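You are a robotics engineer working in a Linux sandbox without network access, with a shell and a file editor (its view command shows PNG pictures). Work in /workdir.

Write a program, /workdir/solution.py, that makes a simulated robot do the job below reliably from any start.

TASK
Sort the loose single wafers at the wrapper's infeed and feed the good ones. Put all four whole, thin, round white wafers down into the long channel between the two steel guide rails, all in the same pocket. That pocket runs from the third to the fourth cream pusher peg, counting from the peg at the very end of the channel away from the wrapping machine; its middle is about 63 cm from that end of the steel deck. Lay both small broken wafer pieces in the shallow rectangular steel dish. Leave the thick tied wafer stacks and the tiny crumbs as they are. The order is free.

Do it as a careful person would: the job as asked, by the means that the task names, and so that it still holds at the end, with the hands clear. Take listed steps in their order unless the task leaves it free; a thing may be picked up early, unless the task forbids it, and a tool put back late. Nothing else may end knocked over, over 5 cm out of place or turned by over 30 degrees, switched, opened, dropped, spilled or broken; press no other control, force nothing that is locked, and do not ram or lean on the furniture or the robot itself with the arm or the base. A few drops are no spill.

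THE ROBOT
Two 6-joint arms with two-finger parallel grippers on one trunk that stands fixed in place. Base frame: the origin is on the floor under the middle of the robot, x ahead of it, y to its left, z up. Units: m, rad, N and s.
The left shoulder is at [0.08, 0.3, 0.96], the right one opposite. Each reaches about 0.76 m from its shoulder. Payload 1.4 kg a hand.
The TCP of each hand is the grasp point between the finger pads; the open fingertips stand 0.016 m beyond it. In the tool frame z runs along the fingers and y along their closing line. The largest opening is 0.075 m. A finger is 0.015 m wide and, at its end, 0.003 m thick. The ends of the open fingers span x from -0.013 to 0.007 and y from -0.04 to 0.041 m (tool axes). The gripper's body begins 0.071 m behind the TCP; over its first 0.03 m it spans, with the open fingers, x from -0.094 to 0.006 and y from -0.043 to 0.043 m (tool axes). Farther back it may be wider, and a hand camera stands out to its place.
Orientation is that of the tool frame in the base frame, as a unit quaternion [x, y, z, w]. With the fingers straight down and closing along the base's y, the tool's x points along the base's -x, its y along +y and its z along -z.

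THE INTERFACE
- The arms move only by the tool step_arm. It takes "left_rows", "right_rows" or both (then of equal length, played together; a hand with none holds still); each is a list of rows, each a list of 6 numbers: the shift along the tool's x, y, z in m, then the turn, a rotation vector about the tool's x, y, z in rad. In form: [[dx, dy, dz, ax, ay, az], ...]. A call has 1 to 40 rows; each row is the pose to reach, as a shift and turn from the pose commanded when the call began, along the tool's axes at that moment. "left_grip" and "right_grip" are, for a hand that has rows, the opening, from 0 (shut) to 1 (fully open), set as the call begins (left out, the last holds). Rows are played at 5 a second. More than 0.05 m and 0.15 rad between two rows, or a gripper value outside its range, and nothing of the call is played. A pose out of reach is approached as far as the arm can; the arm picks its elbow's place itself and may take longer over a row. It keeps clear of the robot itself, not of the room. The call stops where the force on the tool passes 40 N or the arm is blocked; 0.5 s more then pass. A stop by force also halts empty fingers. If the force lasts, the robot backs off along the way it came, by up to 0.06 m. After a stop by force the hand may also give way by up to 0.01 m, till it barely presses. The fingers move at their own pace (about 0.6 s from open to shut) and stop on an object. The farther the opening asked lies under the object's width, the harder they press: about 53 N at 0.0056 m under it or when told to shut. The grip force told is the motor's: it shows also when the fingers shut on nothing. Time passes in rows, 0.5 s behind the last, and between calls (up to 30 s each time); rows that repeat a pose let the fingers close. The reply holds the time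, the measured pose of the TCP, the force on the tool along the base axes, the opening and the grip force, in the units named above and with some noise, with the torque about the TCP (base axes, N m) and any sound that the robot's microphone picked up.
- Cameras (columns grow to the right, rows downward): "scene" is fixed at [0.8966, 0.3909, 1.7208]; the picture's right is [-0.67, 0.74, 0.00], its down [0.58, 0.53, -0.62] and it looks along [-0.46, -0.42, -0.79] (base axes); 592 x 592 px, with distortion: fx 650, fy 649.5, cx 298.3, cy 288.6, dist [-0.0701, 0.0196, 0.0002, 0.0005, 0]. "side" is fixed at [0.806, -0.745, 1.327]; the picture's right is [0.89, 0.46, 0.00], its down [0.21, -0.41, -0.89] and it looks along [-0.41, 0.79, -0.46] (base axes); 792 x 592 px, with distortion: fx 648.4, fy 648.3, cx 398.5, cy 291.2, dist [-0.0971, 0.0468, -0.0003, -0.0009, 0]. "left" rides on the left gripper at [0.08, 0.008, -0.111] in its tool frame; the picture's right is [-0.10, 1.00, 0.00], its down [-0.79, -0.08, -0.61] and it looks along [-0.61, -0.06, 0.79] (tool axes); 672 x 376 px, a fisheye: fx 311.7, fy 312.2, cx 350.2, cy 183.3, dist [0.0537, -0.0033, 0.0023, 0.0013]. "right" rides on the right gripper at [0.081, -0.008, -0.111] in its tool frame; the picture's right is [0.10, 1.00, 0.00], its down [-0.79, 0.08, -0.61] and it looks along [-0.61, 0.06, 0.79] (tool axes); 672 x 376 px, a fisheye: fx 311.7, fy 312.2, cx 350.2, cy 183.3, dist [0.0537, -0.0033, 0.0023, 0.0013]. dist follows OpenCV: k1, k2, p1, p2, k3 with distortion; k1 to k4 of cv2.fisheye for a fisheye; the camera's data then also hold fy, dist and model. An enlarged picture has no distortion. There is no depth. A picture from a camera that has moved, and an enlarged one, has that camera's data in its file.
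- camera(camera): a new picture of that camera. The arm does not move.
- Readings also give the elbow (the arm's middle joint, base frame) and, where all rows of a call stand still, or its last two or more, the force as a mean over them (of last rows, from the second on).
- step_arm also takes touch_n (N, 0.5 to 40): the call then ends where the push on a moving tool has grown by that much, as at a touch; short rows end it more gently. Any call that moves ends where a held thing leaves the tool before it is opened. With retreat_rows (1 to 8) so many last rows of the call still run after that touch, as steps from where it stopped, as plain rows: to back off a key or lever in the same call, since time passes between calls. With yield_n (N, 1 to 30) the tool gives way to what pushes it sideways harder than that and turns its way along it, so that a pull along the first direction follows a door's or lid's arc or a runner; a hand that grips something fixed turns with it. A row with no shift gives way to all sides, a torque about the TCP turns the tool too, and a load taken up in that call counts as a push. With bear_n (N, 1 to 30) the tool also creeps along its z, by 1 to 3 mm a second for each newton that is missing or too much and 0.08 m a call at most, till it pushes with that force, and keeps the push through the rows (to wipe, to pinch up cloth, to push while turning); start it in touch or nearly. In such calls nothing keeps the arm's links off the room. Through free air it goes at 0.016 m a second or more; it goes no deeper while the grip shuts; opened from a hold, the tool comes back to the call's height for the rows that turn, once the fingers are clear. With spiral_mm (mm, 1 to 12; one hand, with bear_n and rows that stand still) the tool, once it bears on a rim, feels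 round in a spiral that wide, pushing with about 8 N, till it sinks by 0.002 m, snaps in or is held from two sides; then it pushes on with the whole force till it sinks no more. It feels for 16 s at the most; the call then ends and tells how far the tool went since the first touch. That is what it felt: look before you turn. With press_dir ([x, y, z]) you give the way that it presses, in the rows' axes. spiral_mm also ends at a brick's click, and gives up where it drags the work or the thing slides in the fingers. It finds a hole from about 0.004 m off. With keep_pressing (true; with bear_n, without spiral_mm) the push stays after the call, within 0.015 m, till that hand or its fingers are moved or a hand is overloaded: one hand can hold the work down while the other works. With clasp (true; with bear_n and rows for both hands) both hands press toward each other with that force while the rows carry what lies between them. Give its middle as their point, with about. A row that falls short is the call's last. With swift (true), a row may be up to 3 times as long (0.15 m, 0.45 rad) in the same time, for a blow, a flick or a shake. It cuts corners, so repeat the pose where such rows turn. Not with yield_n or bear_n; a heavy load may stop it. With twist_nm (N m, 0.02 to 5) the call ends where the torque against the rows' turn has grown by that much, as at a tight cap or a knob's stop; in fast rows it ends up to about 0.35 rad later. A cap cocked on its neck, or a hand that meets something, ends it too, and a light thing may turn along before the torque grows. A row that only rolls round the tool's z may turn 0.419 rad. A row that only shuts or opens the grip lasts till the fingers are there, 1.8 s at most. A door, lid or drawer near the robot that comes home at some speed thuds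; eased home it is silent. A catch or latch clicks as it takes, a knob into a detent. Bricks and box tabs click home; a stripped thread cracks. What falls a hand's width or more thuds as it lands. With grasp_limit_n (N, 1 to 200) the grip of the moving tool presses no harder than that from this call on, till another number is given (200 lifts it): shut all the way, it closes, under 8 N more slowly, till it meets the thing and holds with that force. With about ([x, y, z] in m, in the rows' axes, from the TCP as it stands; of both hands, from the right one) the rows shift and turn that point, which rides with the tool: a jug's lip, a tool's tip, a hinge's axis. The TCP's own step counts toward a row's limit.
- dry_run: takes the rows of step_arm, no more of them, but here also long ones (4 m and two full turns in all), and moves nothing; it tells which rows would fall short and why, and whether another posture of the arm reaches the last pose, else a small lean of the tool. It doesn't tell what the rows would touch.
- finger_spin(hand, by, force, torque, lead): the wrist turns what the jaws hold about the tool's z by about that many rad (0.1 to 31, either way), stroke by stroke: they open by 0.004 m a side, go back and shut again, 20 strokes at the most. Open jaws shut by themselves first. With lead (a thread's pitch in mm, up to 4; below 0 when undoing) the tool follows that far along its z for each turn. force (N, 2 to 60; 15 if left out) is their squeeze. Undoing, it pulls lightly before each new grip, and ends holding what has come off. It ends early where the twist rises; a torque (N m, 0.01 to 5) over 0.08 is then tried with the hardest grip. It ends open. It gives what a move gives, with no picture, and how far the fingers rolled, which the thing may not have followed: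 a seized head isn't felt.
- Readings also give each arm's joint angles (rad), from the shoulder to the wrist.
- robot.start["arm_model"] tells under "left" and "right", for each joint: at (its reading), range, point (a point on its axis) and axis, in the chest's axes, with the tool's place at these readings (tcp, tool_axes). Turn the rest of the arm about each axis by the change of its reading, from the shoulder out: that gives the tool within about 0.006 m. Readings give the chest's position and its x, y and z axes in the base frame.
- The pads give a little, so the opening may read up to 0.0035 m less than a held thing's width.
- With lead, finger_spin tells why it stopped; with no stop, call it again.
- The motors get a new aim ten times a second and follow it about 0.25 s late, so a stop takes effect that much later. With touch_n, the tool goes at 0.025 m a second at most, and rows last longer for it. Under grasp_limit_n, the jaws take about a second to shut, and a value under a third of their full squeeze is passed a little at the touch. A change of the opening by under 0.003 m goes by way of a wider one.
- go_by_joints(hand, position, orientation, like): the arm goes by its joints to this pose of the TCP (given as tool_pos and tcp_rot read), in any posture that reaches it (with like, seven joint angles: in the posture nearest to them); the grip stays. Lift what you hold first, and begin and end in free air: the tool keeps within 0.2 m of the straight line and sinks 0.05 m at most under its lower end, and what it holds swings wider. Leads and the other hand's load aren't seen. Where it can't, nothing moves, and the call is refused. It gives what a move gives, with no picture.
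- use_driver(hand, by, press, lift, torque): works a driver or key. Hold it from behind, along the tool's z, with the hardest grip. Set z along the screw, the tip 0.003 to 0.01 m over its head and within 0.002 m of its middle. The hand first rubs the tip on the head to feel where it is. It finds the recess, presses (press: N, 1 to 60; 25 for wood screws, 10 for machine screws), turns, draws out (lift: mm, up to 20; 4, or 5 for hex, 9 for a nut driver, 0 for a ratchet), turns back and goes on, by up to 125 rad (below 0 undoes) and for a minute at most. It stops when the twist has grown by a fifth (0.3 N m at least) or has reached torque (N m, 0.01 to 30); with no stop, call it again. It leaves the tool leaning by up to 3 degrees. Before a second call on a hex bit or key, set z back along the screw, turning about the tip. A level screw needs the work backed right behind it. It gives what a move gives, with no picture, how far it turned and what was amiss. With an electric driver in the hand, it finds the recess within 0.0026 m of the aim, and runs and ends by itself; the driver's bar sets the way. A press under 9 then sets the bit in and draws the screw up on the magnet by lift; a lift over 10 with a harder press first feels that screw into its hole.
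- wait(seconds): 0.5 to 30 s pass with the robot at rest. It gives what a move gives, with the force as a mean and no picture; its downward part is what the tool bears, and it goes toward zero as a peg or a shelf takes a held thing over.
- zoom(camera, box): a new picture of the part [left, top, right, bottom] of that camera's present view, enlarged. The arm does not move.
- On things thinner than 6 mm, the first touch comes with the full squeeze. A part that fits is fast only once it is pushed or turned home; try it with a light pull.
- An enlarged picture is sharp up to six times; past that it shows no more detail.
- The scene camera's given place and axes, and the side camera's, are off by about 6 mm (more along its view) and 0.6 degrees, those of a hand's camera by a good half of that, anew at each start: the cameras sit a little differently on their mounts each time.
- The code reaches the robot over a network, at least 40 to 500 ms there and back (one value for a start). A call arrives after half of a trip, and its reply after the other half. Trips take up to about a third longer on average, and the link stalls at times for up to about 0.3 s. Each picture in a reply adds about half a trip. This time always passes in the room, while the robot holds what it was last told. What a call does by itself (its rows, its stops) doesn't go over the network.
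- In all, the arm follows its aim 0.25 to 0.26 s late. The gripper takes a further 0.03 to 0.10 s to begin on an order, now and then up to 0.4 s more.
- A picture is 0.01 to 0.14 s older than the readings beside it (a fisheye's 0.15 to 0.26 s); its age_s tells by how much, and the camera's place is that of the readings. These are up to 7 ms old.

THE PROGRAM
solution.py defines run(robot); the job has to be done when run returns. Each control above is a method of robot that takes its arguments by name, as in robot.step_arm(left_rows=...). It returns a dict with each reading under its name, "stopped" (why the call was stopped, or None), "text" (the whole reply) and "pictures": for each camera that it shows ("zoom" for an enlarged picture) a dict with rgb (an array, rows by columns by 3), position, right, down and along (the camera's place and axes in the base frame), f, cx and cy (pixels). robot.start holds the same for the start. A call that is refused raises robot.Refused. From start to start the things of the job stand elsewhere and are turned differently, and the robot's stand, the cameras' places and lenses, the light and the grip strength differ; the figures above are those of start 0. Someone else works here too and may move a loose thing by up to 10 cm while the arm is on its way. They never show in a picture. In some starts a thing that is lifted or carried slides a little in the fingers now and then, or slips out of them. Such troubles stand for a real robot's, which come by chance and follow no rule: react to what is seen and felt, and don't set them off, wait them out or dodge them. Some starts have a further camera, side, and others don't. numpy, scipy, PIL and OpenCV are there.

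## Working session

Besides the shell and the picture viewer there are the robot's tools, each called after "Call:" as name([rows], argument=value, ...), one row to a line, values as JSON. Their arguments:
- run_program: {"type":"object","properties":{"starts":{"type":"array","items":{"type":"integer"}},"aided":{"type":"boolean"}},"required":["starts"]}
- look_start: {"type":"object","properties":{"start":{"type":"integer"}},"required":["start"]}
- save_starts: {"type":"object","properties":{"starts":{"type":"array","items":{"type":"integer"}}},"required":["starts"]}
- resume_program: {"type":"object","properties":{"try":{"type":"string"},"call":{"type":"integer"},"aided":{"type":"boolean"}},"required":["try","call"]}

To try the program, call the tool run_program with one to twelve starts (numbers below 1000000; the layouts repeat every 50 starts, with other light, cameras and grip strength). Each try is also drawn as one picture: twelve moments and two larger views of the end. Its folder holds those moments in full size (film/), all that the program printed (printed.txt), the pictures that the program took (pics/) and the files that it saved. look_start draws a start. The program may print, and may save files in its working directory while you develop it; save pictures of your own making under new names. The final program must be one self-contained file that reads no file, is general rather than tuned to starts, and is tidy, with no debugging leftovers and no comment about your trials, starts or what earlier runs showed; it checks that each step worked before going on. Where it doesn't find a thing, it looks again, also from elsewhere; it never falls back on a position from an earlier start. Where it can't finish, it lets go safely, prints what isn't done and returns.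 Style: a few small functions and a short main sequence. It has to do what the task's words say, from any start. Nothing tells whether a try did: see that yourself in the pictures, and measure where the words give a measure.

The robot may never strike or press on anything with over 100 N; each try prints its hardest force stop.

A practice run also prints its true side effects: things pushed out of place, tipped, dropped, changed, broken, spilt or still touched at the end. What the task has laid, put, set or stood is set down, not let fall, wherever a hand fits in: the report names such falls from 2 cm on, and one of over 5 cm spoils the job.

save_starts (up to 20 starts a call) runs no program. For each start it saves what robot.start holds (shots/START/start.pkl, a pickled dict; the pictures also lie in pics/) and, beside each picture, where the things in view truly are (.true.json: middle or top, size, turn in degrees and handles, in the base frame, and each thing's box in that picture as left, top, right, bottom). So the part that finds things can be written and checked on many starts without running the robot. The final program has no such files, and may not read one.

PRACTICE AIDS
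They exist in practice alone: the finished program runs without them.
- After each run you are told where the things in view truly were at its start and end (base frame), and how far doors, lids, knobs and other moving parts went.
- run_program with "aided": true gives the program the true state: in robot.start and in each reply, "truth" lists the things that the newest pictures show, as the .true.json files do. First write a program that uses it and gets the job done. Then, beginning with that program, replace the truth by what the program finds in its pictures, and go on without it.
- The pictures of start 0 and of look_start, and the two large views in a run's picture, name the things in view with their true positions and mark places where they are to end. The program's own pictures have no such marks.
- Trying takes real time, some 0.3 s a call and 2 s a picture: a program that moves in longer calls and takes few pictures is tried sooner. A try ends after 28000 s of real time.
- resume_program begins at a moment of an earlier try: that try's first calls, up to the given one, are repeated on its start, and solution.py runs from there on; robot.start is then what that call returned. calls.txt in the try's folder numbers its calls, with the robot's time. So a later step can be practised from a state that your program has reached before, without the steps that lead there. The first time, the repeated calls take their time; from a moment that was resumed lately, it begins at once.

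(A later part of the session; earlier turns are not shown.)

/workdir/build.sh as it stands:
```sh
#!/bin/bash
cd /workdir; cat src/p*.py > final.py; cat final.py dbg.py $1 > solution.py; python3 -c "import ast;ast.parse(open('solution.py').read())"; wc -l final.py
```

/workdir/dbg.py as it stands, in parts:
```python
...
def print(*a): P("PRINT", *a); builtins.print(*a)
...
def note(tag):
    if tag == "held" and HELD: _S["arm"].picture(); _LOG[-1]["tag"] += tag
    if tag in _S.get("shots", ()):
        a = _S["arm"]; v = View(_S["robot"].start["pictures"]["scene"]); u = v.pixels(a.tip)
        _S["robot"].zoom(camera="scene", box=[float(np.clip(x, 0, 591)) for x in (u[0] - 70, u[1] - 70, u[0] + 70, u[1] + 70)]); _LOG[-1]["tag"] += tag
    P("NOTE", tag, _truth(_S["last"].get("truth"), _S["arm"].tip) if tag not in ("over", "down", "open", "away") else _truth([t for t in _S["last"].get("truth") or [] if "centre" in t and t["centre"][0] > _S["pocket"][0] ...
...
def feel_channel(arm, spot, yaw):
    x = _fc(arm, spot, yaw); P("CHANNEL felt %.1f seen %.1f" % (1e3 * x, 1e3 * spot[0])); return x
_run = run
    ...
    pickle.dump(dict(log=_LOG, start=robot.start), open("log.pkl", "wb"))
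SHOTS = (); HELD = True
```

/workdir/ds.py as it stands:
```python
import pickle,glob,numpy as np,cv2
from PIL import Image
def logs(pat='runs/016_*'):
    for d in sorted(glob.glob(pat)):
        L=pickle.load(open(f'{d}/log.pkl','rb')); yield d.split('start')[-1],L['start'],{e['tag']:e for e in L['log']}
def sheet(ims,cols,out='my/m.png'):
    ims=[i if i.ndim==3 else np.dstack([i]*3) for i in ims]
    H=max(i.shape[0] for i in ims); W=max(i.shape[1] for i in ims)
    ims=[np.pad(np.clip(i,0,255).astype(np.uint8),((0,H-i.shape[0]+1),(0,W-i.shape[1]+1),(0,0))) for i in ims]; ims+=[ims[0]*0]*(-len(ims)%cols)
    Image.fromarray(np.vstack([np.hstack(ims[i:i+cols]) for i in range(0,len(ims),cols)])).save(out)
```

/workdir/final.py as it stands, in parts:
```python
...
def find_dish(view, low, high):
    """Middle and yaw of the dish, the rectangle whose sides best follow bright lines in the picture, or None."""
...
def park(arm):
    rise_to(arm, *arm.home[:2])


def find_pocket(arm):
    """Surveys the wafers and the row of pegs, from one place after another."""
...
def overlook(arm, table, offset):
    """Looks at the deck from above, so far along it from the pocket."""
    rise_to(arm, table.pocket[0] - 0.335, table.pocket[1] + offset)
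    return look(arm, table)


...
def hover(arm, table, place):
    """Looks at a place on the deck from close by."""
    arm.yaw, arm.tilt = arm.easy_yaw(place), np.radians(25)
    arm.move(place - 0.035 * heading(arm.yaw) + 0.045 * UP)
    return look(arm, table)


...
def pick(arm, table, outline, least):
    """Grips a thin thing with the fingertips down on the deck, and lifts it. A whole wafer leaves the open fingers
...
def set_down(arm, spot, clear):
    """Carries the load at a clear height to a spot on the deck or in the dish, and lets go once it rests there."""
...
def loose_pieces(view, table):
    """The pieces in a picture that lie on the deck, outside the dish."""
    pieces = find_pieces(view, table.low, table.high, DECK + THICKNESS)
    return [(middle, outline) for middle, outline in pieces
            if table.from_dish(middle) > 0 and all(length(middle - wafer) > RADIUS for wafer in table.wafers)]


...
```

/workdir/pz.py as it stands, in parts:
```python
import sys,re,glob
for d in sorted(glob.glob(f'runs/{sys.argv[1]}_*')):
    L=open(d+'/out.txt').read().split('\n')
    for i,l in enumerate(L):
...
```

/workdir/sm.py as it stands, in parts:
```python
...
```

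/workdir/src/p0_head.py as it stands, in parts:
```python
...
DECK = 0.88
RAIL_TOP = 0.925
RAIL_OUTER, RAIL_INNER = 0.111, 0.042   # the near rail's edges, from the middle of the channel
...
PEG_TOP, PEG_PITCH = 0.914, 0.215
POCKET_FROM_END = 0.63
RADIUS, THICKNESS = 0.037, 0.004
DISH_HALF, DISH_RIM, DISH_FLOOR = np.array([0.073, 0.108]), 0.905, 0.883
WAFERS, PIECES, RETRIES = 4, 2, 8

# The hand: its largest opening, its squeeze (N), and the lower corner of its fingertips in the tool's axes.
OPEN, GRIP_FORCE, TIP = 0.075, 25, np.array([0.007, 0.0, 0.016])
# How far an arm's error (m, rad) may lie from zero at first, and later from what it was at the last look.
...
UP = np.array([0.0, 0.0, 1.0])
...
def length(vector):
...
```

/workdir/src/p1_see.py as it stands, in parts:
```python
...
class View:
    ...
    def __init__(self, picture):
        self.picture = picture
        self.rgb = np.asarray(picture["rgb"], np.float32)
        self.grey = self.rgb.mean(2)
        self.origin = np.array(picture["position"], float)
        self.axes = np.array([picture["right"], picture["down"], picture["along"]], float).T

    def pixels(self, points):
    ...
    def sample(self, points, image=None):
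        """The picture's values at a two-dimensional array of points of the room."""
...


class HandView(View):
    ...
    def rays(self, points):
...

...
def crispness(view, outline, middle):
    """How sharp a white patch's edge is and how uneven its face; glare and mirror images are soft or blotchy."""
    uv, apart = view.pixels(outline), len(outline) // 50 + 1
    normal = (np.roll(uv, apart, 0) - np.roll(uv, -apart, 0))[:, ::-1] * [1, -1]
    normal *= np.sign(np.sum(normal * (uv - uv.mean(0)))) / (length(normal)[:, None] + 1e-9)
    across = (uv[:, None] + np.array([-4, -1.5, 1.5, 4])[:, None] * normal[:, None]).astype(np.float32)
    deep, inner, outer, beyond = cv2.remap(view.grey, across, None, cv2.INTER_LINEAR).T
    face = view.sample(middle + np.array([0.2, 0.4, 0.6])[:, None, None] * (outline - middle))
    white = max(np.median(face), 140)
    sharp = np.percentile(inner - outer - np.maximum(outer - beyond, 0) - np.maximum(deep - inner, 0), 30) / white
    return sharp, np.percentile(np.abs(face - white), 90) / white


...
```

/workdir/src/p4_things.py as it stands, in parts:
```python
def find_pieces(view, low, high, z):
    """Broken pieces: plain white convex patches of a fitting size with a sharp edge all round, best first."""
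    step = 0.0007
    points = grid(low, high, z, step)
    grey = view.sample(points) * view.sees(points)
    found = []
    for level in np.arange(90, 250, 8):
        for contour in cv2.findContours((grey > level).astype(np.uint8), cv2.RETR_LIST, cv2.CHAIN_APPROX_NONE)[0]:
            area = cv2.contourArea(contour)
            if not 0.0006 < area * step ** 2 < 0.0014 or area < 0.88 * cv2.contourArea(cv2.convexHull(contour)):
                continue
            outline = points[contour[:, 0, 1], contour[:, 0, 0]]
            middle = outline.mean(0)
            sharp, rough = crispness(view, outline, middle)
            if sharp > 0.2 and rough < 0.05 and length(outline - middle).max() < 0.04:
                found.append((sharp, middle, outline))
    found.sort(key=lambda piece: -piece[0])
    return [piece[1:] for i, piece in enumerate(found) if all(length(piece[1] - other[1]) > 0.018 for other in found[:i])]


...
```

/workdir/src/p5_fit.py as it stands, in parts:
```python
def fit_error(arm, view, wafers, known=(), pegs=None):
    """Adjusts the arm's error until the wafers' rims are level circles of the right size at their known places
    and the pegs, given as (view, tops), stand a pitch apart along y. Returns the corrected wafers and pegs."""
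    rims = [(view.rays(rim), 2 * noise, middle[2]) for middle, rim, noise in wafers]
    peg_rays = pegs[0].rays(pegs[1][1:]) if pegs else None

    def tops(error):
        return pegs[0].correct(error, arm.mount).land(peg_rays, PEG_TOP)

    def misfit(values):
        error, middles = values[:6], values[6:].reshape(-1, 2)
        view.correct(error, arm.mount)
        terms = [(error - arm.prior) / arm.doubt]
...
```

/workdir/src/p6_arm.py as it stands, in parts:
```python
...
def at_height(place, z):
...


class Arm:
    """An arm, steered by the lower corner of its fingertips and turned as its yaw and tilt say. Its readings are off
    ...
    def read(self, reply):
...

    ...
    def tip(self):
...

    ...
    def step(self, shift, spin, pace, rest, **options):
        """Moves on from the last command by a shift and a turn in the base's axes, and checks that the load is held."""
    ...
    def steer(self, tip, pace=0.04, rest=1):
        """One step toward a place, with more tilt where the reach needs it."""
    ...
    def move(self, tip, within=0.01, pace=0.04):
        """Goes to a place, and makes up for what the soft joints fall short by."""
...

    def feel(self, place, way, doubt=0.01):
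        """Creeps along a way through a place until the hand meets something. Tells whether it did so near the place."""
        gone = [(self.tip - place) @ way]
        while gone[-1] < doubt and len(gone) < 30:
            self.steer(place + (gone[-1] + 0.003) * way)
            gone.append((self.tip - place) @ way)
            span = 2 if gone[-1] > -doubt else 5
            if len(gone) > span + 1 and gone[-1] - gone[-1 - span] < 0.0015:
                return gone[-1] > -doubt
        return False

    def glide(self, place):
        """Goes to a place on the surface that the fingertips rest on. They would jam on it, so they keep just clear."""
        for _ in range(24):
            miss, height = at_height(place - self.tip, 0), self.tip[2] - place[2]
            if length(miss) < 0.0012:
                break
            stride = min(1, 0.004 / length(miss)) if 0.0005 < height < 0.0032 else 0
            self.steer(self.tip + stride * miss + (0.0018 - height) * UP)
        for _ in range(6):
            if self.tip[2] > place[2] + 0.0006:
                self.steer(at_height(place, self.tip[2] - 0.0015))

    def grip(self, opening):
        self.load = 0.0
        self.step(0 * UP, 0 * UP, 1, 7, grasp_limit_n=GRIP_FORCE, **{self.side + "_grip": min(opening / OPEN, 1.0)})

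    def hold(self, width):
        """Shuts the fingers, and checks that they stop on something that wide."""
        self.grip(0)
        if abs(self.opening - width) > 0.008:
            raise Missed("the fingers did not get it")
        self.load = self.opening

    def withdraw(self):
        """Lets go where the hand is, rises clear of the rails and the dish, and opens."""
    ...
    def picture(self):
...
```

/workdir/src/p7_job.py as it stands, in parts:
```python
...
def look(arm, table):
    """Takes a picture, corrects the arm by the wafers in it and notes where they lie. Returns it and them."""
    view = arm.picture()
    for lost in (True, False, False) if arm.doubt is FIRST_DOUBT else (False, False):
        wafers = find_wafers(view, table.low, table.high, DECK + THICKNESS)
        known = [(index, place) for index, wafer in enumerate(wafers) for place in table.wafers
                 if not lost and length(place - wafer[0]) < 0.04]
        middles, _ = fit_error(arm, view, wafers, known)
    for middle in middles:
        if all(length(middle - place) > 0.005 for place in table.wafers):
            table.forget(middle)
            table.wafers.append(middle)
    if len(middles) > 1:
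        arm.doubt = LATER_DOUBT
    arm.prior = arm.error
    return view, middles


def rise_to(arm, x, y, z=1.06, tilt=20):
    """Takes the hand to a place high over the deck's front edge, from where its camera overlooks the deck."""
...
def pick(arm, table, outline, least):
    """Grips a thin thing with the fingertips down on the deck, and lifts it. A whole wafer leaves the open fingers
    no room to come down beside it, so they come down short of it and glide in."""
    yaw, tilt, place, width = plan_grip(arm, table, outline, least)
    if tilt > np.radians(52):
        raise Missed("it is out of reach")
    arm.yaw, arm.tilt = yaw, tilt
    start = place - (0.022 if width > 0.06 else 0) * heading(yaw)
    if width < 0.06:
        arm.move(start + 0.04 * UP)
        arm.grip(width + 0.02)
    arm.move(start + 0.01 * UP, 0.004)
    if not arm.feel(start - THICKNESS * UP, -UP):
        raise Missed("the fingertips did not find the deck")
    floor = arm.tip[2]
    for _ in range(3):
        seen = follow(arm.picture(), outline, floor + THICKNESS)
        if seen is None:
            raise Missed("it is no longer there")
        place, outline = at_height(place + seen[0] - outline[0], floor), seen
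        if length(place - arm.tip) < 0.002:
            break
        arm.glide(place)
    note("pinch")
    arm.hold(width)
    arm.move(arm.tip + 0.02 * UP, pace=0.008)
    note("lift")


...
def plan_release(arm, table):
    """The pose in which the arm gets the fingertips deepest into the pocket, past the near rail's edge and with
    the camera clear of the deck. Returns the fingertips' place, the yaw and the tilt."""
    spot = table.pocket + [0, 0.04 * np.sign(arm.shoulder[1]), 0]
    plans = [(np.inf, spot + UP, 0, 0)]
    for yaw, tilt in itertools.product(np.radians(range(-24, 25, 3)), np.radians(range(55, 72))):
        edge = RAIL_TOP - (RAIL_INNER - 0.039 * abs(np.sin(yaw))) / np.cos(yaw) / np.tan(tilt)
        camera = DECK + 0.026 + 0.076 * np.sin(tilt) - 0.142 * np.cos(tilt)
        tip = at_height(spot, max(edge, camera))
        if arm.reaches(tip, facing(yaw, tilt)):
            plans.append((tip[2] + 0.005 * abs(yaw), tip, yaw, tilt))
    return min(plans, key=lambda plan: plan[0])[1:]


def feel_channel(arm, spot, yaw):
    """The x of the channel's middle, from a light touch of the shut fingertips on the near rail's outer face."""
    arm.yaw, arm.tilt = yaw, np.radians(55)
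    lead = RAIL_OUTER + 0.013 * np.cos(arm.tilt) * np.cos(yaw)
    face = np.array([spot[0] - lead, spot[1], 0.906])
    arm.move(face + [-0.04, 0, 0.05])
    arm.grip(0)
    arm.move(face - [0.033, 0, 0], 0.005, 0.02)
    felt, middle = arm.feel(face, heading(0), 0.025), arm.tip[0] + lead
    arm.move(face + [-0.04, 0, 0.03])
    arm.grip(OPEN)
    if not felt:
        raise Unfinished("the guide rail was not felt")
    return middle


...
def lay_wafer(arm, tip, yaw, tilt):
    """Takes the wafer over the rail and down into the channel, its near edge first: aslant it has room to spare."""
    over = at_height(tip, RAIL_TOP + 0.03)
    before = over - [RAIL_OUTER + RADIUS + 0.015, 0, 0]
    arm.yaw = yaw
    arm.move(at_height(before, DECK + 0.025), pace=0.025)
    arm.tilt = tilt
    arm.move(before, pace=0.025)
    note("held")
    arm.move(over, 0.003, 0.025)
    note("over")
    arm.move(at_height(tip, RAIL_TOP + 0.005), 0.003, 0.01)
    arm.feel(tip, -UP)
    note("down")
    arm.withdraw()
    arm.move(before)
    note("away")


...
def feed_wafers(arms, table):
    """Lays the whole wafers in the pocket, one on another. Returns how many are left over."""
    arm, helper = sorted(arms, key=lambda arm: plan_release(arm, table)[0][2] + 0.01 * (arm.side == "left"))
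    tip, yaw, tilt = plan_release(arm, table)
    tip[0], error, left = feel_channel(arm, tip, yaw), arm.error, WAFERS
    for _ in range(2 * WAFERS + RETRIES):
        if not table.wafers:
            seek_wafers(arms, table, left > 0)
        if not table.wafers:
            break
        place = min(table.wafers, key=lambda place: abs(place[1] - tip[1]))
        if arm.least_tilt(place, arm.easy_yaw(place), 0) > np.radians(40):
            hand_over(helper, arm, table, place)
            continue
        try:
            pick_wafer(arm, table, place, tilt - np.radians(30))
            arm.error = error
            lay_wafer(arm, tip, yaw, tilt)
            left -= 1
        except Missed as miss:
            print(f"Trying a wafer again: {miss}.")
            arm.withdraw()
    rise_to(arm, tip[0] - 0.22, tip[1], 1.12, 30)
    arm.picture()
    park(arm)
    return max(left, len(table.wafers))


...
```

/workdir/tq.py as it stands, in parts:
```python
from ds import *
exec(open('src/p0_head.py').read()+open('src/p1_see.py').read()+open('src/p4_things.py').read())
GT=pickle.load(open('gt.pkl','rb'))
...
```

View /workdir/my/held.png

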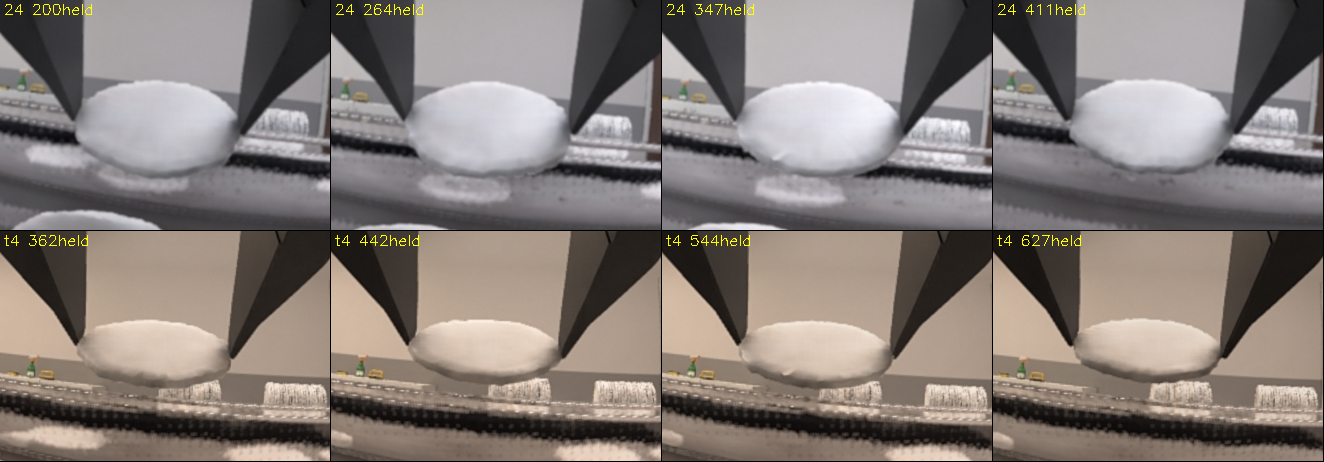

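View /workdir/my/m.png

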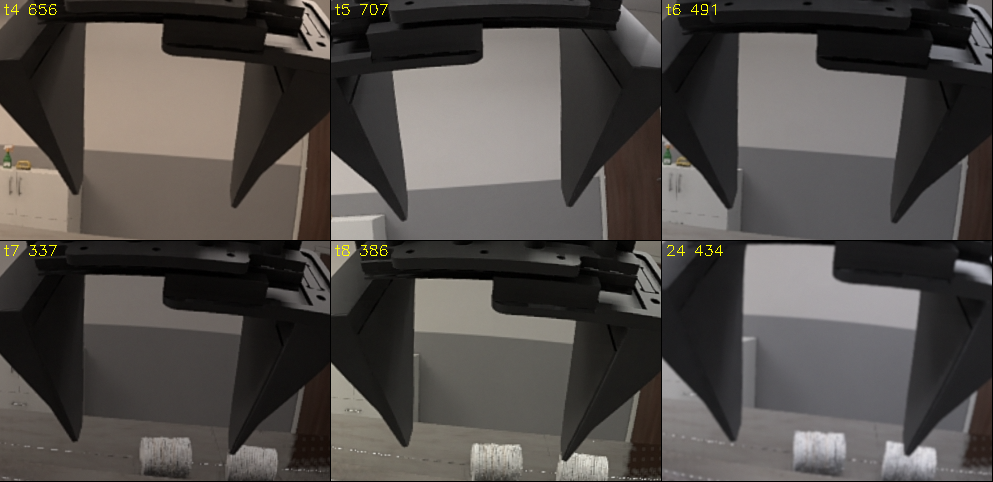

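```bash
cd /workdir
cat tq.py | head -40; python3 - <<'E'
import re
p='src/p6_arm.py'; s=open(p).read()
a=s.index('    def feel('); b=s.index('    def grip(')
s=s[:a]+'''    def feel(self, place, way, doubt=0.01):
        """Creeps along a way until the hand bears lightly on something. Tells whether that is near the given place."""
        for _ in range(5):
            before = self.tip
            self.step(0 * UP, 0 * UP, 1, 8, bear_n=TOUCH_FORCE, press_dir=(self.read_tool.T @ way).tolist())
            beyond = (self.tip - place) @ way
            if beyond > doubt or (self.tip - before) @ way < 0.0005:
                break
        return abs(beyond) < doubt

    def glide(self, place):
        """Goes to a place on the surface that the fingertips rest on. They would jam on it, so they keep just clear."""
        self.steer(self.tip + 0.005 * UP)
        for _ in range(24):
            miss, height = at_height(place - self.tip, 0), self.tip[2] - place[2]
            if length(miss) < 0.0012:
                break
            stride = min(1, 0.004 / length(miss)) if 0.0005 < height < 0.0032 else 0
            self.steer(self.tip + stride * miss + (0.0018 - height) * UP)
        self.feel(place, -UP)

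'''+s[b:]
open(p,'w').write(s)
p='src/p0_head.py'; s=open(p).read()
s=s.replace('''# The hand: its largest opening, its squeeze (N), and the lower corner of its fingertips in the tool's axes.
OPEN, GRIP_FORCE, TIP = 0.075, 25, np.array([0.007, 0.0, 0.016])''','''# The hand: its largest opening, its squeeze and touch (N), and the lower corner of its fingertips in the tool's axes.
OPEN, GRIP_FORCE, TOUCH_FORCE, TIP = 0.075, 25, 2, np.array([0.007, 0.0, 0.016])''')
open(p,'w').write(s)
p='src/p1_see.py'; s=open(p).read()
s=s.replace('''    face = view.sample(middle + np.array([0.2, 0.4, 0.6])[:, None, None] * (outline - middle))
    white = max(np.median(face), 140)
''','''    spots = np.array([0.2, 0.4, 0.6])[:, None, None] * (outline - middle)
    face, spots = view.sample(middle + spots).ravel(), spots.reshape(-1, 3)
    face = face - spots @ np.linalg.lstsq(spots, face - face.mean(), rcond=1e-3)[0]   # less a shadow's even slope
    white = max(np.median(face), 140)
''')
open(p,'w').write(s)
p='src/p7_job.py'; s=open(p).read()
s=s.replace('''        middles, _ = fit_error(arm, view, wafers, known)
''','''        middles, _ = fit_error(arm, view, wafers, known)
''')
s=s.replace('''    arm.move(start + 0.01 * UP, 0.004)
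''','''    arm.move(start + 0.012 * UP, 0.004, 0.008)
''')
s=s.replace('''    floor = arm.tip[2]
    for _ in range(3):
        seen''','''    for _ in range(3):
        floor = arm.tip[2]
        seen''')
s=s.replace('''    arm.move(at_height(tip, RAIL_TOP + 0.005), 0.003, 0.01)
''','''    arm.move(at_height(tip, RAIL_TOP + 0.005), 0.003, 0.01)
    arm.move(tip + 0.008 * UP, 0.003, 0.005)
''')
s=s.replace("tip[0], error, left = feel_channel(arm, tip, yaw), arm.error, WAFERS","tip[0], error, left = feel_channel(arm, tip, yaw) - SHORT_OF_MIDDLE, arm.error, WAFERS")
s=s.replace("(RAIL_INNER - 0.039 *","(RAIL_INNER - SHORT_OF_MIDDLE - 0.039 *").replace("spot = table.pocket + [0, 0.04","spot = table.pocket + [-SHORT_OF_MIDDLE, 0.04")
s=s.replace("face = np.array([spot[0] - lead,","face = np.array([spot[0] + SHORT_OF_MIDDLE - lead,")
s=s.replace('''    rise_to(arm, tip[0] - 0.22, tip[1], 1.12, 30)
    arm.picture()
''','')
open(p,'w').write(s)
p='src/p0_head.py'; s=open(p).read()
s=s.replace('''POCKET_FROM_END = 0.63
''','''POCKET_FROM_END = 0.63
SHORT_OF_MIDDLE = 0.007                 # let go there, a slanting wafer falls flat without catching the far rail
''')
open(p,'w').write(s)
p='src/p5_fit.py'; s=open(p).read()
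s=s.replace('''    rims = [(view.rays(rim), 2 * noise, middle[2]) for middle, rim, noise in wafers]
''','''    trust = [1 if not known or index in dict(known) else 0.05 for index in range(len(wafers))]
    rims = [(view.rays(rim), 2 * noise / share, middle[2]) for (middle, rim, noise), share in zip(wafers, trust)]
''')
open(p,'w').write(s)
p='dbg.py'; s=open(p).read()
s=s.replace('u = v.pixels(a.tip)','u = v.pixels(_S["pocket"] if tag == "away" else a.tip)').replace("SHOTS = (); HELD = True",'SHOTS = ("away",); HELD = False').replace("1e3 * spot[0]))","1e3 * spot[0] + 7))")
open(p,'w').write(s)
E
./build.sh; python3 tr.py 020_start4 020_start6 | sed 's/np.float32//g' | grep -v "(0.0[01]"
```

```text
from ds import *
exec(open('src/p0_head.py').read()+open('src/p1_see.py').read()+open('src/p4_things.py').read())
GT=pickle.load(open('gt.pkl','rb'))
def gtview(n,e):
    v=View(e['pic']); v.origin,Q=GT[n,e['tag']]; v.axes=Q@v.axes; return v
good=[];bad=[];miss={};O=[]
for n,s,E in logs():
    pk=np.array([t for t in s['truth'] if t['name']=='tail feed pocket'][0]['top'])
    P=[np.array(t['centre']) for t in s['truth'] if t['name']=='broken wafer']
    for tag in ('rA','rC','lA','lB','lw0','lw1','lw2','scene','side'):
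        v=gtview(n,E[tag]) if tag in E else View(s['pictures'][tag])
        F=find_pieces(v,(pk[0]-0.29,pk[1]-0.45),(pk[0]-0.1,pk[1]+0.6),.884); hit=0
        for f in F:
            c=crispness(v,f[1],f[0])
            if min(length(f[0]-p) for p in P)<0.025:
                good.append((*c,tag)); hit+=1
                if tag=='lw1': O.append(f)
            else: bad.append((round(float(c[0]),2),round(float(c[1]),3),n,tag,(f[0]-pk)[:2].round(2).tolist()))
        miss[tag]=miss.get(tag,0)+2-hit
print(miss)
for tag in miss:
    g=np.array([x[:2] for x in good if x[2]==tag]); print(tag,np.percentile(g,[0,10,50,100],axis=0).T.round(2).tolist())
for b in sorted(bad)[::-1][:14]: print(*b)
pickle.dump(O,open('outl.pkl','wb'))
780 final.py
t4 98 [0.591 0.157] [(np.float64(0.35), np.float64(0.033), 146, 1095)]
t4 141 [0.591 0.157] [(np.float64(0.35), np.float64(0.04), 130, 1116)]
t4 170 [0.603 0.078] [(np.float64(0.33), np.float64(0.023), 114, 894)]
t4 176 [0.591 0.157] [(np.float64(0.34), np.float64(0.03), 122, 1340)]
t4 183 [0.603 0.078] [(np.float64(0.32), np.float64(0.02), 114, 896)]
t4 210 [0.605 0.004] []
t6 202 [0.609 0.122] [(np.float64(0.2), np.float64(0.04), 138, 917)]
t6 211 [0.609 0.122] [(np.float64(0.34), np.float64(0.027), 130, 886)]
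t6 219 [0.609 0.122] [(np.float64(0.28), np.float64(0.028), 122, 974)]
t6 227 [0.609 0.122] [(np.float64(0.28), np.float64(0.044), 130, 941)]
t6 236 [0.609 0.122] [(np.float64(0.37), np.float64(0.03), 114, 975)]
```

```bash
cd /workdir; sed -i 's/sharp > 0.2 and rough < 0.05 and/sharp > 0.1 and rough < 0.08 and/' src/p4_things.py; python3 tq.py; sed -i 's/sharp > 0.1 and rough < 0.08 and/sharp > 0.2 and rough < 0.05 and/' src/p4_things.py; python3 tw3.py | tail -15
```

```text
{'rA': 14, 'rC': 4, 'lA': 3, 'lB': 0, 'lw0': 0, 'lw1': 5, 'lw2': 11, 'scene': 10, 'side': 1}
rA [[0.27, 0.3, 0.44, 0.57], [0.0, 0.01, 0.01, 0.01]]
rC [[0.31, 0.33, 0.53, 0.66], [0.0, 0.01, 0.01, 0.02]]
lA [[0.13, 0.35, 0.51, 0.57], [0.0, 0.0, 0.0, 0.01]]
lB [[0.35, 0.41, 0.52, 0.61], [0.0, 0.0, 0.01, 0.01]]
lw0 [[0.36, 0.37, 0.44, 0.59], [0.0, 0.0, 0.01, 0.02]]
lw1 [[0.23, 0.27, 0.39, 0.51], [0.0, 0.0, 0.01, 0.04]]
lw2 [[0.1, 0.14, 0.4, 0.6], [0.0, 0.0, 0.01, 0.03]]
scene [[0.31, 0.35, 0.49, 0.61], [0.01, 0.01, 0.01, 0.02]]
side [[0.37, 0.4, 0.57, 0.68], [0.01, 0.01, 0.01, 0.04]]
0.59 0.038 70 side [-0.2, 0.21]
0.49 0.008 105 scene [-0.21, 0.08]
0.4 0.016 105 scene [-0.2, 0.17]
0.39 0.075 29 rA [-0.18, 0.44]
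0.32 0.012 70 lw1 [-0.14, 0.3]
0.21 0.003 70 scene [-0.16, 0.2]
0.19 0.066 24 lB [-0.18, -0.37]
0.19 0.003 29 scene [-0.25, 0.18]
0.14 0.004 60 rC [-0.27, 0.18]
('24', 'rw2', 28, 218, np.float64(0.009), np.float64(0.29), np.float64(0.87), np.float64(1.13), np.float64(0.013))
('24', 'rw2', 32, 228, np.float64(0.004), np.float64(0.34), np.float64(0.96), np.float64(1.73), np.float64(0.017))
('24', 'rw3', 28, 226, np.float64(0.008), np.float64(0.31), np.float64(0.81), np.float64(1.03), np.float64(0.012))
401
0 [2.7e+01 1.8e+02 2.0e-03 2.1e-01 5.6e-01 6.5e-01 0.0e+00]
1 [2.80e+01 1.85e+02 2.00e-03 2.30e-01 5.60e-01 6.70e-01 0.00e+00]
5 [3.40e+01 1.95e+02 2.00e-03 2.60e-01 5.70e-01 7.30e-01 0.00e+00]
50 [4.80e+01 2.35e+02 1.00e-02 4.20e-01 7.40e-01 9.30e-01 1.00e-03]
95 [4.80e+01 2.55e+02 3.00e-02 5.40e-01 1.17e+00 1.66e+00 2.00e-03]
99 [4.80e+01 2.55e+02 4.30e-02 5.60e-01 1.31e+00 1.85e+00 6.00e-03]
100 [4.80e+01 2.55e+02 6.10e-02 5.90e-01 1.40e+00 1.90e+00 1.20e-02]
```

Call:
run_program(starts=[4,5,6], aided=true)

```text
start 4: the program ran to its end; ended at 893 s after 530 calls; force stops 0; side effects: none; picture: runs/023_start4/film.png
truly, at the start (base frame, m): broken wafer middle [0.553, 0.06, 0.882], turned 90.0 degrees; wafer dish top [0.555, 0.296, 0.883], turned 90.0 degrees; broken wafer middle [0.578, 0.134, 0.882], turned -98.0 degrees; single sago wafer middle [0.56, -0.021, 0.882], turned -178.0 degrees; tail feed pocket top [0.75, -0.073, 0.88], turned 90.0 degrees; single sago wafer middle [0.555, -0.114, 0.882], turned 90.0 degrees; single sago wafer middle [0.555, -0.204, 0.882], turned 90.0 degrees; single sago wafer middle [0.555, -0.294, 0.882], turned 90.0 degrees; steel wafer dish middle [0.555, 0.296, 0.892], turned 90.0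 degrees; medium tied wafer stack middle [0.55, 0.6, 0.917], turned 90.0 degrees; fanned tied wafer stack middle [0.75, 0.304, 0.916], turned 90.0 degrees; chain pusher middle [0.75, 0.25, 0.882], slid to -0.0 (shut -0.104, open 0.004); chain carrier middle [0.746, -0.277, 0.794], slid to 0.0 (shut -0.363, open 1.749); chain carrier middle [0.746, 0.25, 0.794], slid to 0.0 (shut -0.89, open 1.223); chain pusher middle [0.75, -0.395, 0.882], slid to -0.0 (shut -0.104, open 0.004); chain carrier middle [0.745, 0.368, 0.794], slid to 0.0 (shut -1.008, open 1.104)
truly, at the end (base frame, m): broken wafer middle [0.604, 0.103, 0.882], turned 115.0 degrees; wafer dish top [0.549, 0.33, 0.883], turned 89.0 degrees; broken wafer middle [0.555, 0.357, 0.886], turned -109.0 degrees; single sago wafer middle [0.751, -0.11, 0.887], turned 169.0 degrees; tail feed pocket top [0.75, -0.073, 0.88], turned 90.0 degrees; single sago wafer middle [0.749, -0.11, 0.882], turned 83.0 degrees; single sago wafer middle [0.753, -0.11, 0.891], turned 82.0 degrees; single sago wafer middle [0.747, -0.11, 0.896], turned 93.0 degrees; steel wafer dish middle [0.549, 0.33, 0.892], turned 89.0 degrees; medium tied wafer stack middle [0.55, 0.6, 0.917], turned 90.0 degrees; fanned tied wafer stack middle [0.75, 0.304, 0.916], turned 90.0 degrees; chain pusher middle [0.75, 0.25, 0.882], slid to -0.0 (shut -0.104, open 0.004); chain pusher middle [0.75, -0.395, 0.882], slid to -0.0 (shut -0.104, open 0.004); chain pusher middle [0.75, -0.18, 0.882], slid to -0.0 (shut -0.104, open 0.004); chain pusher middle [0.75, 0.465, 0.882], slid to -0.0 (shut -0.104, open 0.004)
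truly, parts that move: chain pusher slides from -104 (shut) to 4 (open) mm: -0 at the start, -0 to -0 on the way, -0 at the end; chain carrier slides from -363 (shut) to 1749 (open) mm: 0 at the start, 0 to 0 on the way, 0 at the end; chain carrier slides from -890 (shut) to 1223 (open) mm: 0 at the start, 0 to 0 on the way, 0 at the end; chain carrier slides from -1008 (shut) to 1104 (open) mm: 0 at the start, 0 to 0 on the way, 0 at the end; chain pusher slides from -4 (shut) to 104 (open) mm: -0 at the start, -0 to -0 on the way, -0 at the end; chain carrier slides from -793 (shut) to 1320 (open) mm: 0 at the start, 0 to 0 on the way, 0 at the end; chain carrier slides from -460 (shut) to 1653 (open) mm: 0 at the start, 0 to 0 on the way, 0 at the end; chain carrier slides from -244 (shut) to 1868 (open) mm: 0 at the start, 0 to 0 on the way, 0 at the end
Trying a piece again: the fingers did not get it.
Trying a piece again: the fingers did not get it.
Trying a piece again: it is no longer there.
Trying a piece again: the fingers did not get it.
Trying a piece again: it is no longer there.
Trying a piece again: the fingers did not get it.
Trying a piece again: it is no longer there.
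Trying a piece again: the fingers did not get it.
Trying a piece again: the fingers did not get it.
left over 1 0

start 5: the program ran to its end; ended at 441 s after 288 calls; force stops 0; side effects: single sago wafer was let fall 4 cm into its place; single sago wafer was let fall 4 cm into its place; single sago wafer was let fall 4 cm into its place; single sago wafer was let fall 3 cm into its place; picture: runs/023_start5/film.png
truly, at the start (base frame, m): broken wafer middle [0.518, 0.138, 0.882], turned 88.0 degrees; wafer dish top [0.537, 0.38, 0.883], turned 90.0 degrees; broken wafer middle [0.529, 0.225, 0.882], turned 90.0 degrees; single sago wafer middle [0.537, 0.06, 0.882], turned 90.0 degrees; tail feed pocket top [0.75, 0.027, 0.88], turned 90.0 degrees; single sago wafer middle [0.537, -0.03, 0.882], turned 90.0 degrees; single sago wafer middle [0.537, -0.12, 0.882], turned 90.0 degrees; single sago wafer middle [0.537, -0.21, 0.882], turned 90.0 degrees; steel wafer dish middle [0.537, 0.38, 0.892], turned 90.0 degrees; chain pusher middle [0.75, -0.295, 0.882], slid to -0.0 (shut -0.104, open 0.004); chain pusher middle [0.75, 0.35, 0.882], slid to -0.0 (shut -0.104, open 0.004); chain carrier middle [0.746, -0.295, 0.794], slid to 0.0 (shut -0.244, open 1.868); chain carrier middle [0.745, 0.253, 0.794], slid to 0.0 (shut -0.793, open 1.32); fanned tied wafer stack middle [0.75, 0.404, 0.916], turned 90.0 degrees; chain carrier middle [0.746, -0.177, 0.794], slid to 0.0 (shut -0.363, open 1.749); chain pusher middle [0.75, 0.135, 0.882], slid to -0.0 (shut -0.104, open 0.004)
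truly, at the end (base frame, m): broken wafer middle [0.545, 0.351, 0.886], turned 51.0 degrees; wafer dish top [0.537, 0.38, 0.883], turned 90.0 degrees; broken wafer middle [0.543, 0.418, 0.886], turned 55.0 degrees; single sago wafer middle [0.75, -0.024, 0.887], turned 83.0 degrees; tail feed pocket top [0.75, 0.027, 0.88], turned 90.0 degrees; single sago wafer middle [0.747, -0.016, 0.882], turned 101.0 degrees; single sago wafer middle [0.746, -0.016, 0.891], turned 118.0 degrees; single sago wafer middle [0.753, -0.019, 0.896], turned 100.0 degrees; steel wafer dish middle [0.537, 0.38, 0.892], turned 90.0 degrees; chain pusher middle [0.75, -0.295, 0.882], slid to -0.0 (shut -0.104, open 0.004); fanned tied wafer stack middle [0.75, 0.404, 0.916], turned 90.0 degrees; chain pusher middle [0.75, 0.35, 0.882], slid to -0.0 (shut -0.104, open 0.004); chain pusher middle [0.75, 0.135, 0.882], slid to -0.0 (shut -0.104, open 0.004); chain carrier middle [0.746, -0.295, 0.794], slid to 0.0 (shut -0.244, open 1.868)
truly, parts that move: chain pusher slides from -104 (shut) to 4 (open) mm: -0 at the start, -0 to -0 on the way, -0 at the end; chain carrier slides from -244 (shut) to 1868 (open) mm: 0 at the start, 0 to 0 on the way, 0 at the end; chain carrier slides from -793 (shut) to 1320 (open) mm: 0 at the start, 0 to 0 on the way, 0 at the end; chain carrier slides from -363 (shut) to 1749 (open) mm: 0 at the start, 0 to 0 on the way, 0 at the end; chain carrier slides from -675 (shut) to 1438 (open) mm: 0 at the start, 0 to 0 on the way, 0 at the end; chain pusher slides from -95 (shut) to 13 (open) mm: -0 at the start, -0 to -0 on the way, -0 at the end; sliding guide rail slides from 0 (shut) to 30 (open) mm: 0 at the start, 0 to 0 on the way, 0 at the end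; chain carrier slides from -578 (shut) to 1534 (open) mm: 0 at the start, 0 to 0 on the way, 0 at the end
Trying a wafer again: it is no longer there.
Trying a wafer again: the fingers did not get it.
left over 0 0

start 6: the program ran to its end; ended at 849 s after 497 calls; force stops 0; side effects: single sago wafer was let fall 3 cm into its place; picture: runs/023_start6/film.png
truly, at the start (base frame, m): broken wafer middle [0.544, 0.039, 0.882], turned 79.0 degrees; wafer dish top [0.56, 0.305, 0.883], turned -88.0 degrees; broken wafer middle [0.546, 0.108, 0.882], turned 106.0 degrees; single sago wafer middle [0.555, -0.04, 0.882], turned 90.0 degrees; tail feed pocket top [0.75, -0.073, 0.88], turned 90.0 degrees; single sago wafer middle [0.555, -0.13, 0.882], turned 90.0 degrees; single sago wafer middle [0.555, -0.22, 0.882], turned 90.0 degrees; single sago wafer middle [0.555, -0.31, 0.882], turned 90.0 degrees; steel wafer dish middle [0.56, 0.305, 0.892], turned -88.0 degrees; medium tied wafer stack middle [0.55, 0.6, 0.917], turned 90.0 degrees; fanned tied wafer stack middle [0.75, 0.304, 0.916], turned 90.0 degrees; chain pusher middle [0.75, -0.395, 0.882], slid to -0.0 (shut -0.104, open 0.004); chain pusher middle [0.75, -0.18, 0.882], slid to -0.0 (shut -0.104, open 0.004); chain pusher middle [0.75, 0.465, 0.882], slid to -0.0 (shut -0.104, open 0.004); long tied wafer stack middle [0.75, 0.517, 0.916], turned 90.0 degrees; sliding guide rail middle [0.823, 0.287, 0.903], slid to 0.0 (shut 0.0, open 0.03)
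truly, at the end (base frame, m): broken wafer middle [0.544, 0.039, 0.882], turned 79.0 degrees; wafer dish top [0.56, 0.305, 0.883], turned -88.0 degrees; broken wafer middle [0.613, 0.157, 0.882], turned 71.0 degrees; single sago wafer middle [0.75, -0.112, 0.887], turned 81.0 degrees; tail feed pocket top [0.75, -0.073, 0.88], turned 90.0 degrees; single sago wafer middle [0.75, -0.113, 0.882], turned 82.0 degrees; single sago wafer middle [0.753, -0.111, 0.891], turned 81.0 degrees; single sago wafer middle [0.75, -0.111, 0.896], turned 92.0 degrees; steel wafer dish middle [0.56, 0.305, 0.892], turned -88.0 degrees; medium tied wafer stack middle [0.55, 0.6, 0.917], turned 90.0 degrees; wafer crumb middle [0.652, 0.062, 0.926], turned 95.0 degrees; fanned tied wafer stack middle [0.75, 0.304, 0.916], turned 90.0 degrees; chain pusher middle [0.75, 0.25, 0.882], slid to -0.0 (shut -0.104, open 0.004); chain pusher middle [0.75, -0.395, 0.882], slid to -0.0 (shut -0.104, open 0.004); chain pusher middle [0.75, -0.18, 0.882], slid to -0.0 (shut -0.104, open 0.004); chain pusher middle [0.75, 0.465, 0.882], slid to -0.0 (shut -0.104, open 0.004)
truly, parts that move: chain pusher slides from -104 (shut) to 4 (open) mm: -0 at the start, -0 to -0 on the way, -0 at the end; sliding guide rail slides from 0 (shut) to 30 (open) mm: 0 at the start, 0 to 0 on the way, 0 at the end; chain pusher slides from -95 (shut) to 13 (open) mm: -0 at the start, -0 to -0 on the way, -0 at the end
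Trying a piece again: the fingers did not get it.
Trying a piece again: the fingers did not get it.
Trying a piece again: it is no longer there.
Trying a piece again: it is no longer there.
Trying a piece again: the fingers did not get it.
Trying a piece again: it is no longer there.
Trying a piece again: the fingertips did not find the deck.
Trying a piece again: the fingers did not get it.
Trying a piece again: the fingers did not get it.
Trying a piece again: it left the fingers.
left over 2 0
```

```bash
cd /workdir; python3 pz.py 023 | grep -v "w7[12]"; python3 sm.py 023 | sed 's/Trying a //g; s/ again//g'; python3 tpp.py 023_start4 023_start6 023_start5
```

```text
t4 55 n29 floor 882.4 dz 1.3 3.8 ('28', '-0.1') -0.2 F 11 -6 5 > -1 1 0  w0.0 b[0.2 11.1 -1.7] t0 b[-1.8 24.5 -4.2] t0
t4 87 n13 floor 881.9 dz -0.6 0.2 ('26', '-0.3') -1.1 F 1 0 4 > -1 2 2  w0.1 b[9.7 20.2 0.7] t0 b[17.1 38.1 -0.1] t0
t4 134 n18 floor 881.5 dz 0.7 1.8 ('28', '-0.1') -0.6 F 7 -2 4 > -9 3 0  w0.1 b[10.4 21.6 -0.2] t0 b[20.8 33.8 -1.3] t0
t4 195 n25 floor 883.2 dz -1.1 1.6 ('28', '-0.3') -1.3 F 7 -3 8 > -6 3 2  w0.3 b[7.4 18.3 -0.1] t0 b[6.4 33.5 -2.8] t0
t4 273 n41 floor 883.7 dz 0.5 -0.3 ('27', '-0.1') -0.7 F 7 -2 5 > -8 4 0  w31.0 b[-0.9 17.3 -2.2] t0 b[1.4 16.3 -1.4] t0
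t4 329 n31 floor 881.8 dz 0.3 1.0 ('30', '-0.1') -0.7 F 5 -5 4 > 6 -6 2  w13.3 b[-1.7 14.7 -0.1] t0 b[25.6 21.9 -0.8] t0
t4 357 n10 floor 884.1 dz -0.1 -0.7 ('33', '-0.4') -1.3 F 4 -3 5 > 7 -5 4  w0.1 b[-3.8 7.0 -2.0] t0 b[14.1 47.1 -1.4] t0
t5 28 n7 floor 883.4 dz 0.0 -0.4 ('18', '-0.1') 0.6 F 6 -2 5 > 2 0 4  w30.8 b[-3.6 -1.0 -1.4] t0 b[-3.2 2.7 -1.0] t0
t5 68 n14 floor 883.2 dz -0.2 -0.6 ('18', '-0.0') -0.1 F 6 -4 5 > 5 -1 4  w31.6 b[-3.1 2.5 -1.0] t0 b[-4.4 4.7 -0.6] t0
t5 152 n7 floor 883.7 dz 0.1 -0.2 ('41', '0.3') 1.2 F -1 1 5 > -2 1 4  w0.2 s[9.7 -6.6 -1.8] t0 s[42.7 -8.1 -1.5] t0
t6 49 n24 floor 884.2 dz 0.0 -1.4 ('28', '-0.2') -0.7 F 4 -2 5 > -5 2 0  w0.5 b[2.3 -1.6 -2.2] t0 b[43.1 20.6 -0.8] t0
t6 89 n21 floor 881.5 dz 0.1 1.9 ('35', '-0.2') -0.6 F 5 -2 4 > 2 -2 3  w0.1 b[6.2 3.0 0.4] t0 b[27.9 12.6 -1.4] t1
t6 146 n25 floor 880.4 dz 0.0 4.5 ('34', '0.0') -0.0 F 5 -2 5 > 10 -3 2  w7.1 b[4.5 -0.5 1.6] t0 b[7.2 1.9 -2.9] t0
t6 202 n16 floor 881.0 dz 0.0 4.4 ('35', '-0.5') -0.3 F 5 -3 5 > 8 -3 2  w9.6 b[2.4 0.5 1.0] t0 b[0.6 -0.1 -3.4] t0
t6 252 n31 floor 880.3 dz -0.2 4.2 ('34', '0.2') 0.2 F 4 0 6 > -4 2 -2  w7.9 b[2.2 0.2 1.9] t0 b[-2.1 4.3 -2.5] t0
t6 304 n35 floor 880.5 dz 0.4 0.2 ('33', '-0.0') 0.4 F 4 -3 6 > -2 0 3  w31.2 b[-1.7 -1.3 1.1] t0 b[-2.1 -0.4 1.3] t0
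023_start4 530 <55 piece: the fingers did not get it.> <87 piece: the fingers did not get it.> <94 piece: it is no longer there.> <134 piece: the fingers did not get it.> <149 piece: it is no longer there.> <195 piece: the fingers did not get it.> <212 piece: it is no longer there.> L31.0 <329 STOP stopped in row 1 (left hand): the held thing left the tool; the commanded pose is now the measured one > <329 piece: the fingers did not get it.> <357 piece: the fingers did not get it.> f752.3 s755.8 L72.3 D(-1,-37,31 t31) L72.1 D(2,-37,33 t31) L72.1 D(1,-37,33 t31) L72.7 D(-1,-37,31 t26) <530 left over 1 0>
023_start5 288 L30.8 L31.6 f748.0 s762.0 L72.0 D(1,-47,50 t30) <128 reach grip<withdraw> <134 wafer: it is no longer there.> <152 wafer: the fingers did not get it.> L72.3 D(-2,-49,47 t29) <194 reach grip<withdraw> L71.9 D(-2,-48,48 t29) <237 reach grip<withdraw> L72.1 D(-1,-47,48 t30) <278 reach grip<withdraw> <288 left over 0 0>
023_start6 497 <49 piece: the fingers did not get it.> <89 piece: the fingers did not get it.> <96 piece: it is no longer there.> <104 piece: it is no longer there.> <146 STOP stopped in row 3 (left hand): the held thing left the tool; the commanded pose is now the measured one > <146 piece: the fingers did not get it.> <154 piece: it is no longer there.> <169 piece: the fingertips did not find the deck.> <202 STOP stopped in row 3 (left hand): the held thing left the tool; the commanded pose is now the measured one > <202 piece: the fingers did not get it.> <252 STOP stopped in row 4 (left hand): the held thing left the tool; the commanded pose is now the measured one > <252 piece: the fingers did not get it.> <305 STOP stopped in row 4 (left hand): the held thing left the tool; the commanded pose is now the measured one > <305 piece: it left the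 fingers.> f751.9 s755.4 L72.4 D(1,-40,31 t31) L72.2 D(3,-40,32 t31) L72.3 D(3,-39,32 t31) L72.6 D(1,-39,32 t28) <497 left over 2 0>
```

View /workdir/my/m.png

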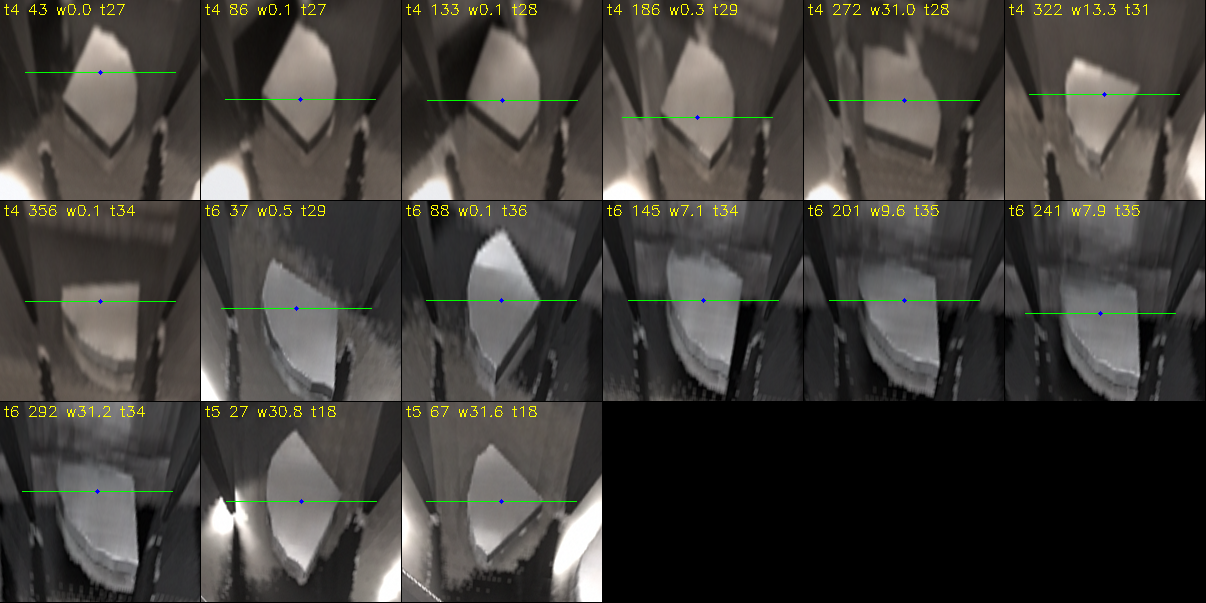

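```bash
cd /workdir; python3 - <<'E'
p='src/p6_arm.py'; s=open(p).read()
s=s.replace('''    def grip(self, opening):
        self.load = 0.0
        self.step(0 * UP, 0 * UP, 1, 7, grasp_limit_n=GRIP_FORCE, **{self.side + "_grip": min(opening / OPEN, 1.0)})
''','''    def grip(self, opening, force=OPEN_FORCE, rest=7):
        self.load = 0.0
        self.step(0 * UP, 0 * UP, 1, rest, grasp_limit_n=force, **{self.side + "_grip": min(opening / OPEN, 1.0)})
''').replace('''        self.grip(0)
        if abs''','''        self.grip(0, GRIP_FORCE, 20)
        if abs''')
open(p,'w').write(s)
p='src/p0_head.py'; s=open(p).read()
s=s.replace("OPEN, GRIP_FORCE, TOUCH_FORCE, TIP = 0.075, 25, 2,","OPEN, OPEN_FORCE, GRIP_FORCE, TOUCH_FORCE, TIP = 0.075, 40, 6, 2,")
open(p,'w').write(s)
E
cat > e9.py <<'E'

def _run(robot):
    global GRIP_FORCE
    right, arm = Arm(robot, "right"), Arm(robot, "left")
    park(right); park(arm)
    table = find_pocket(right); park(right)
    overlook(arm, table, 0.16)
    for k, GRIP_FORCE in enumerate(FORCES):
        view, _ = overlook(arm, table, 0.2)
        table.dish = table.dish or find_dish(view, (table.pocket[0] - 0.28, table.pocket[1] + 0.1), (table.pocket[0] - 0.15, table.pocket[1] + 0.6))
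        pieces = sorted(loose_pieces(view, table), key=lambda p: p[0][1])
        place = pieces[k % len(pieces)][0]
        try:
            view, _ = hover(arm, table, place)
            outline = next(outline for middle, outline in loose_pieces(view, table) if length(middle - place) < 0.025)
            pick(arm, table, outline, np.radians(18))
            print("OK", GRIP_FORCE, _S["last"]["left_grip_force"])
            set_down(arm, np.array([0.552, table.pocket[1] + (0.12, 0.19)[k % 2], DECK]), DECK + 0.02)
        except (Missed, StopIteration) as miss:
            print("FAIL", GRIP_FORCE, miss); arm.withdraw()
FORCES = (6, 6, 6, 6, 3, 3, 10, 10)
E
./build.sh e9.py
```

```text
780 final.py
```

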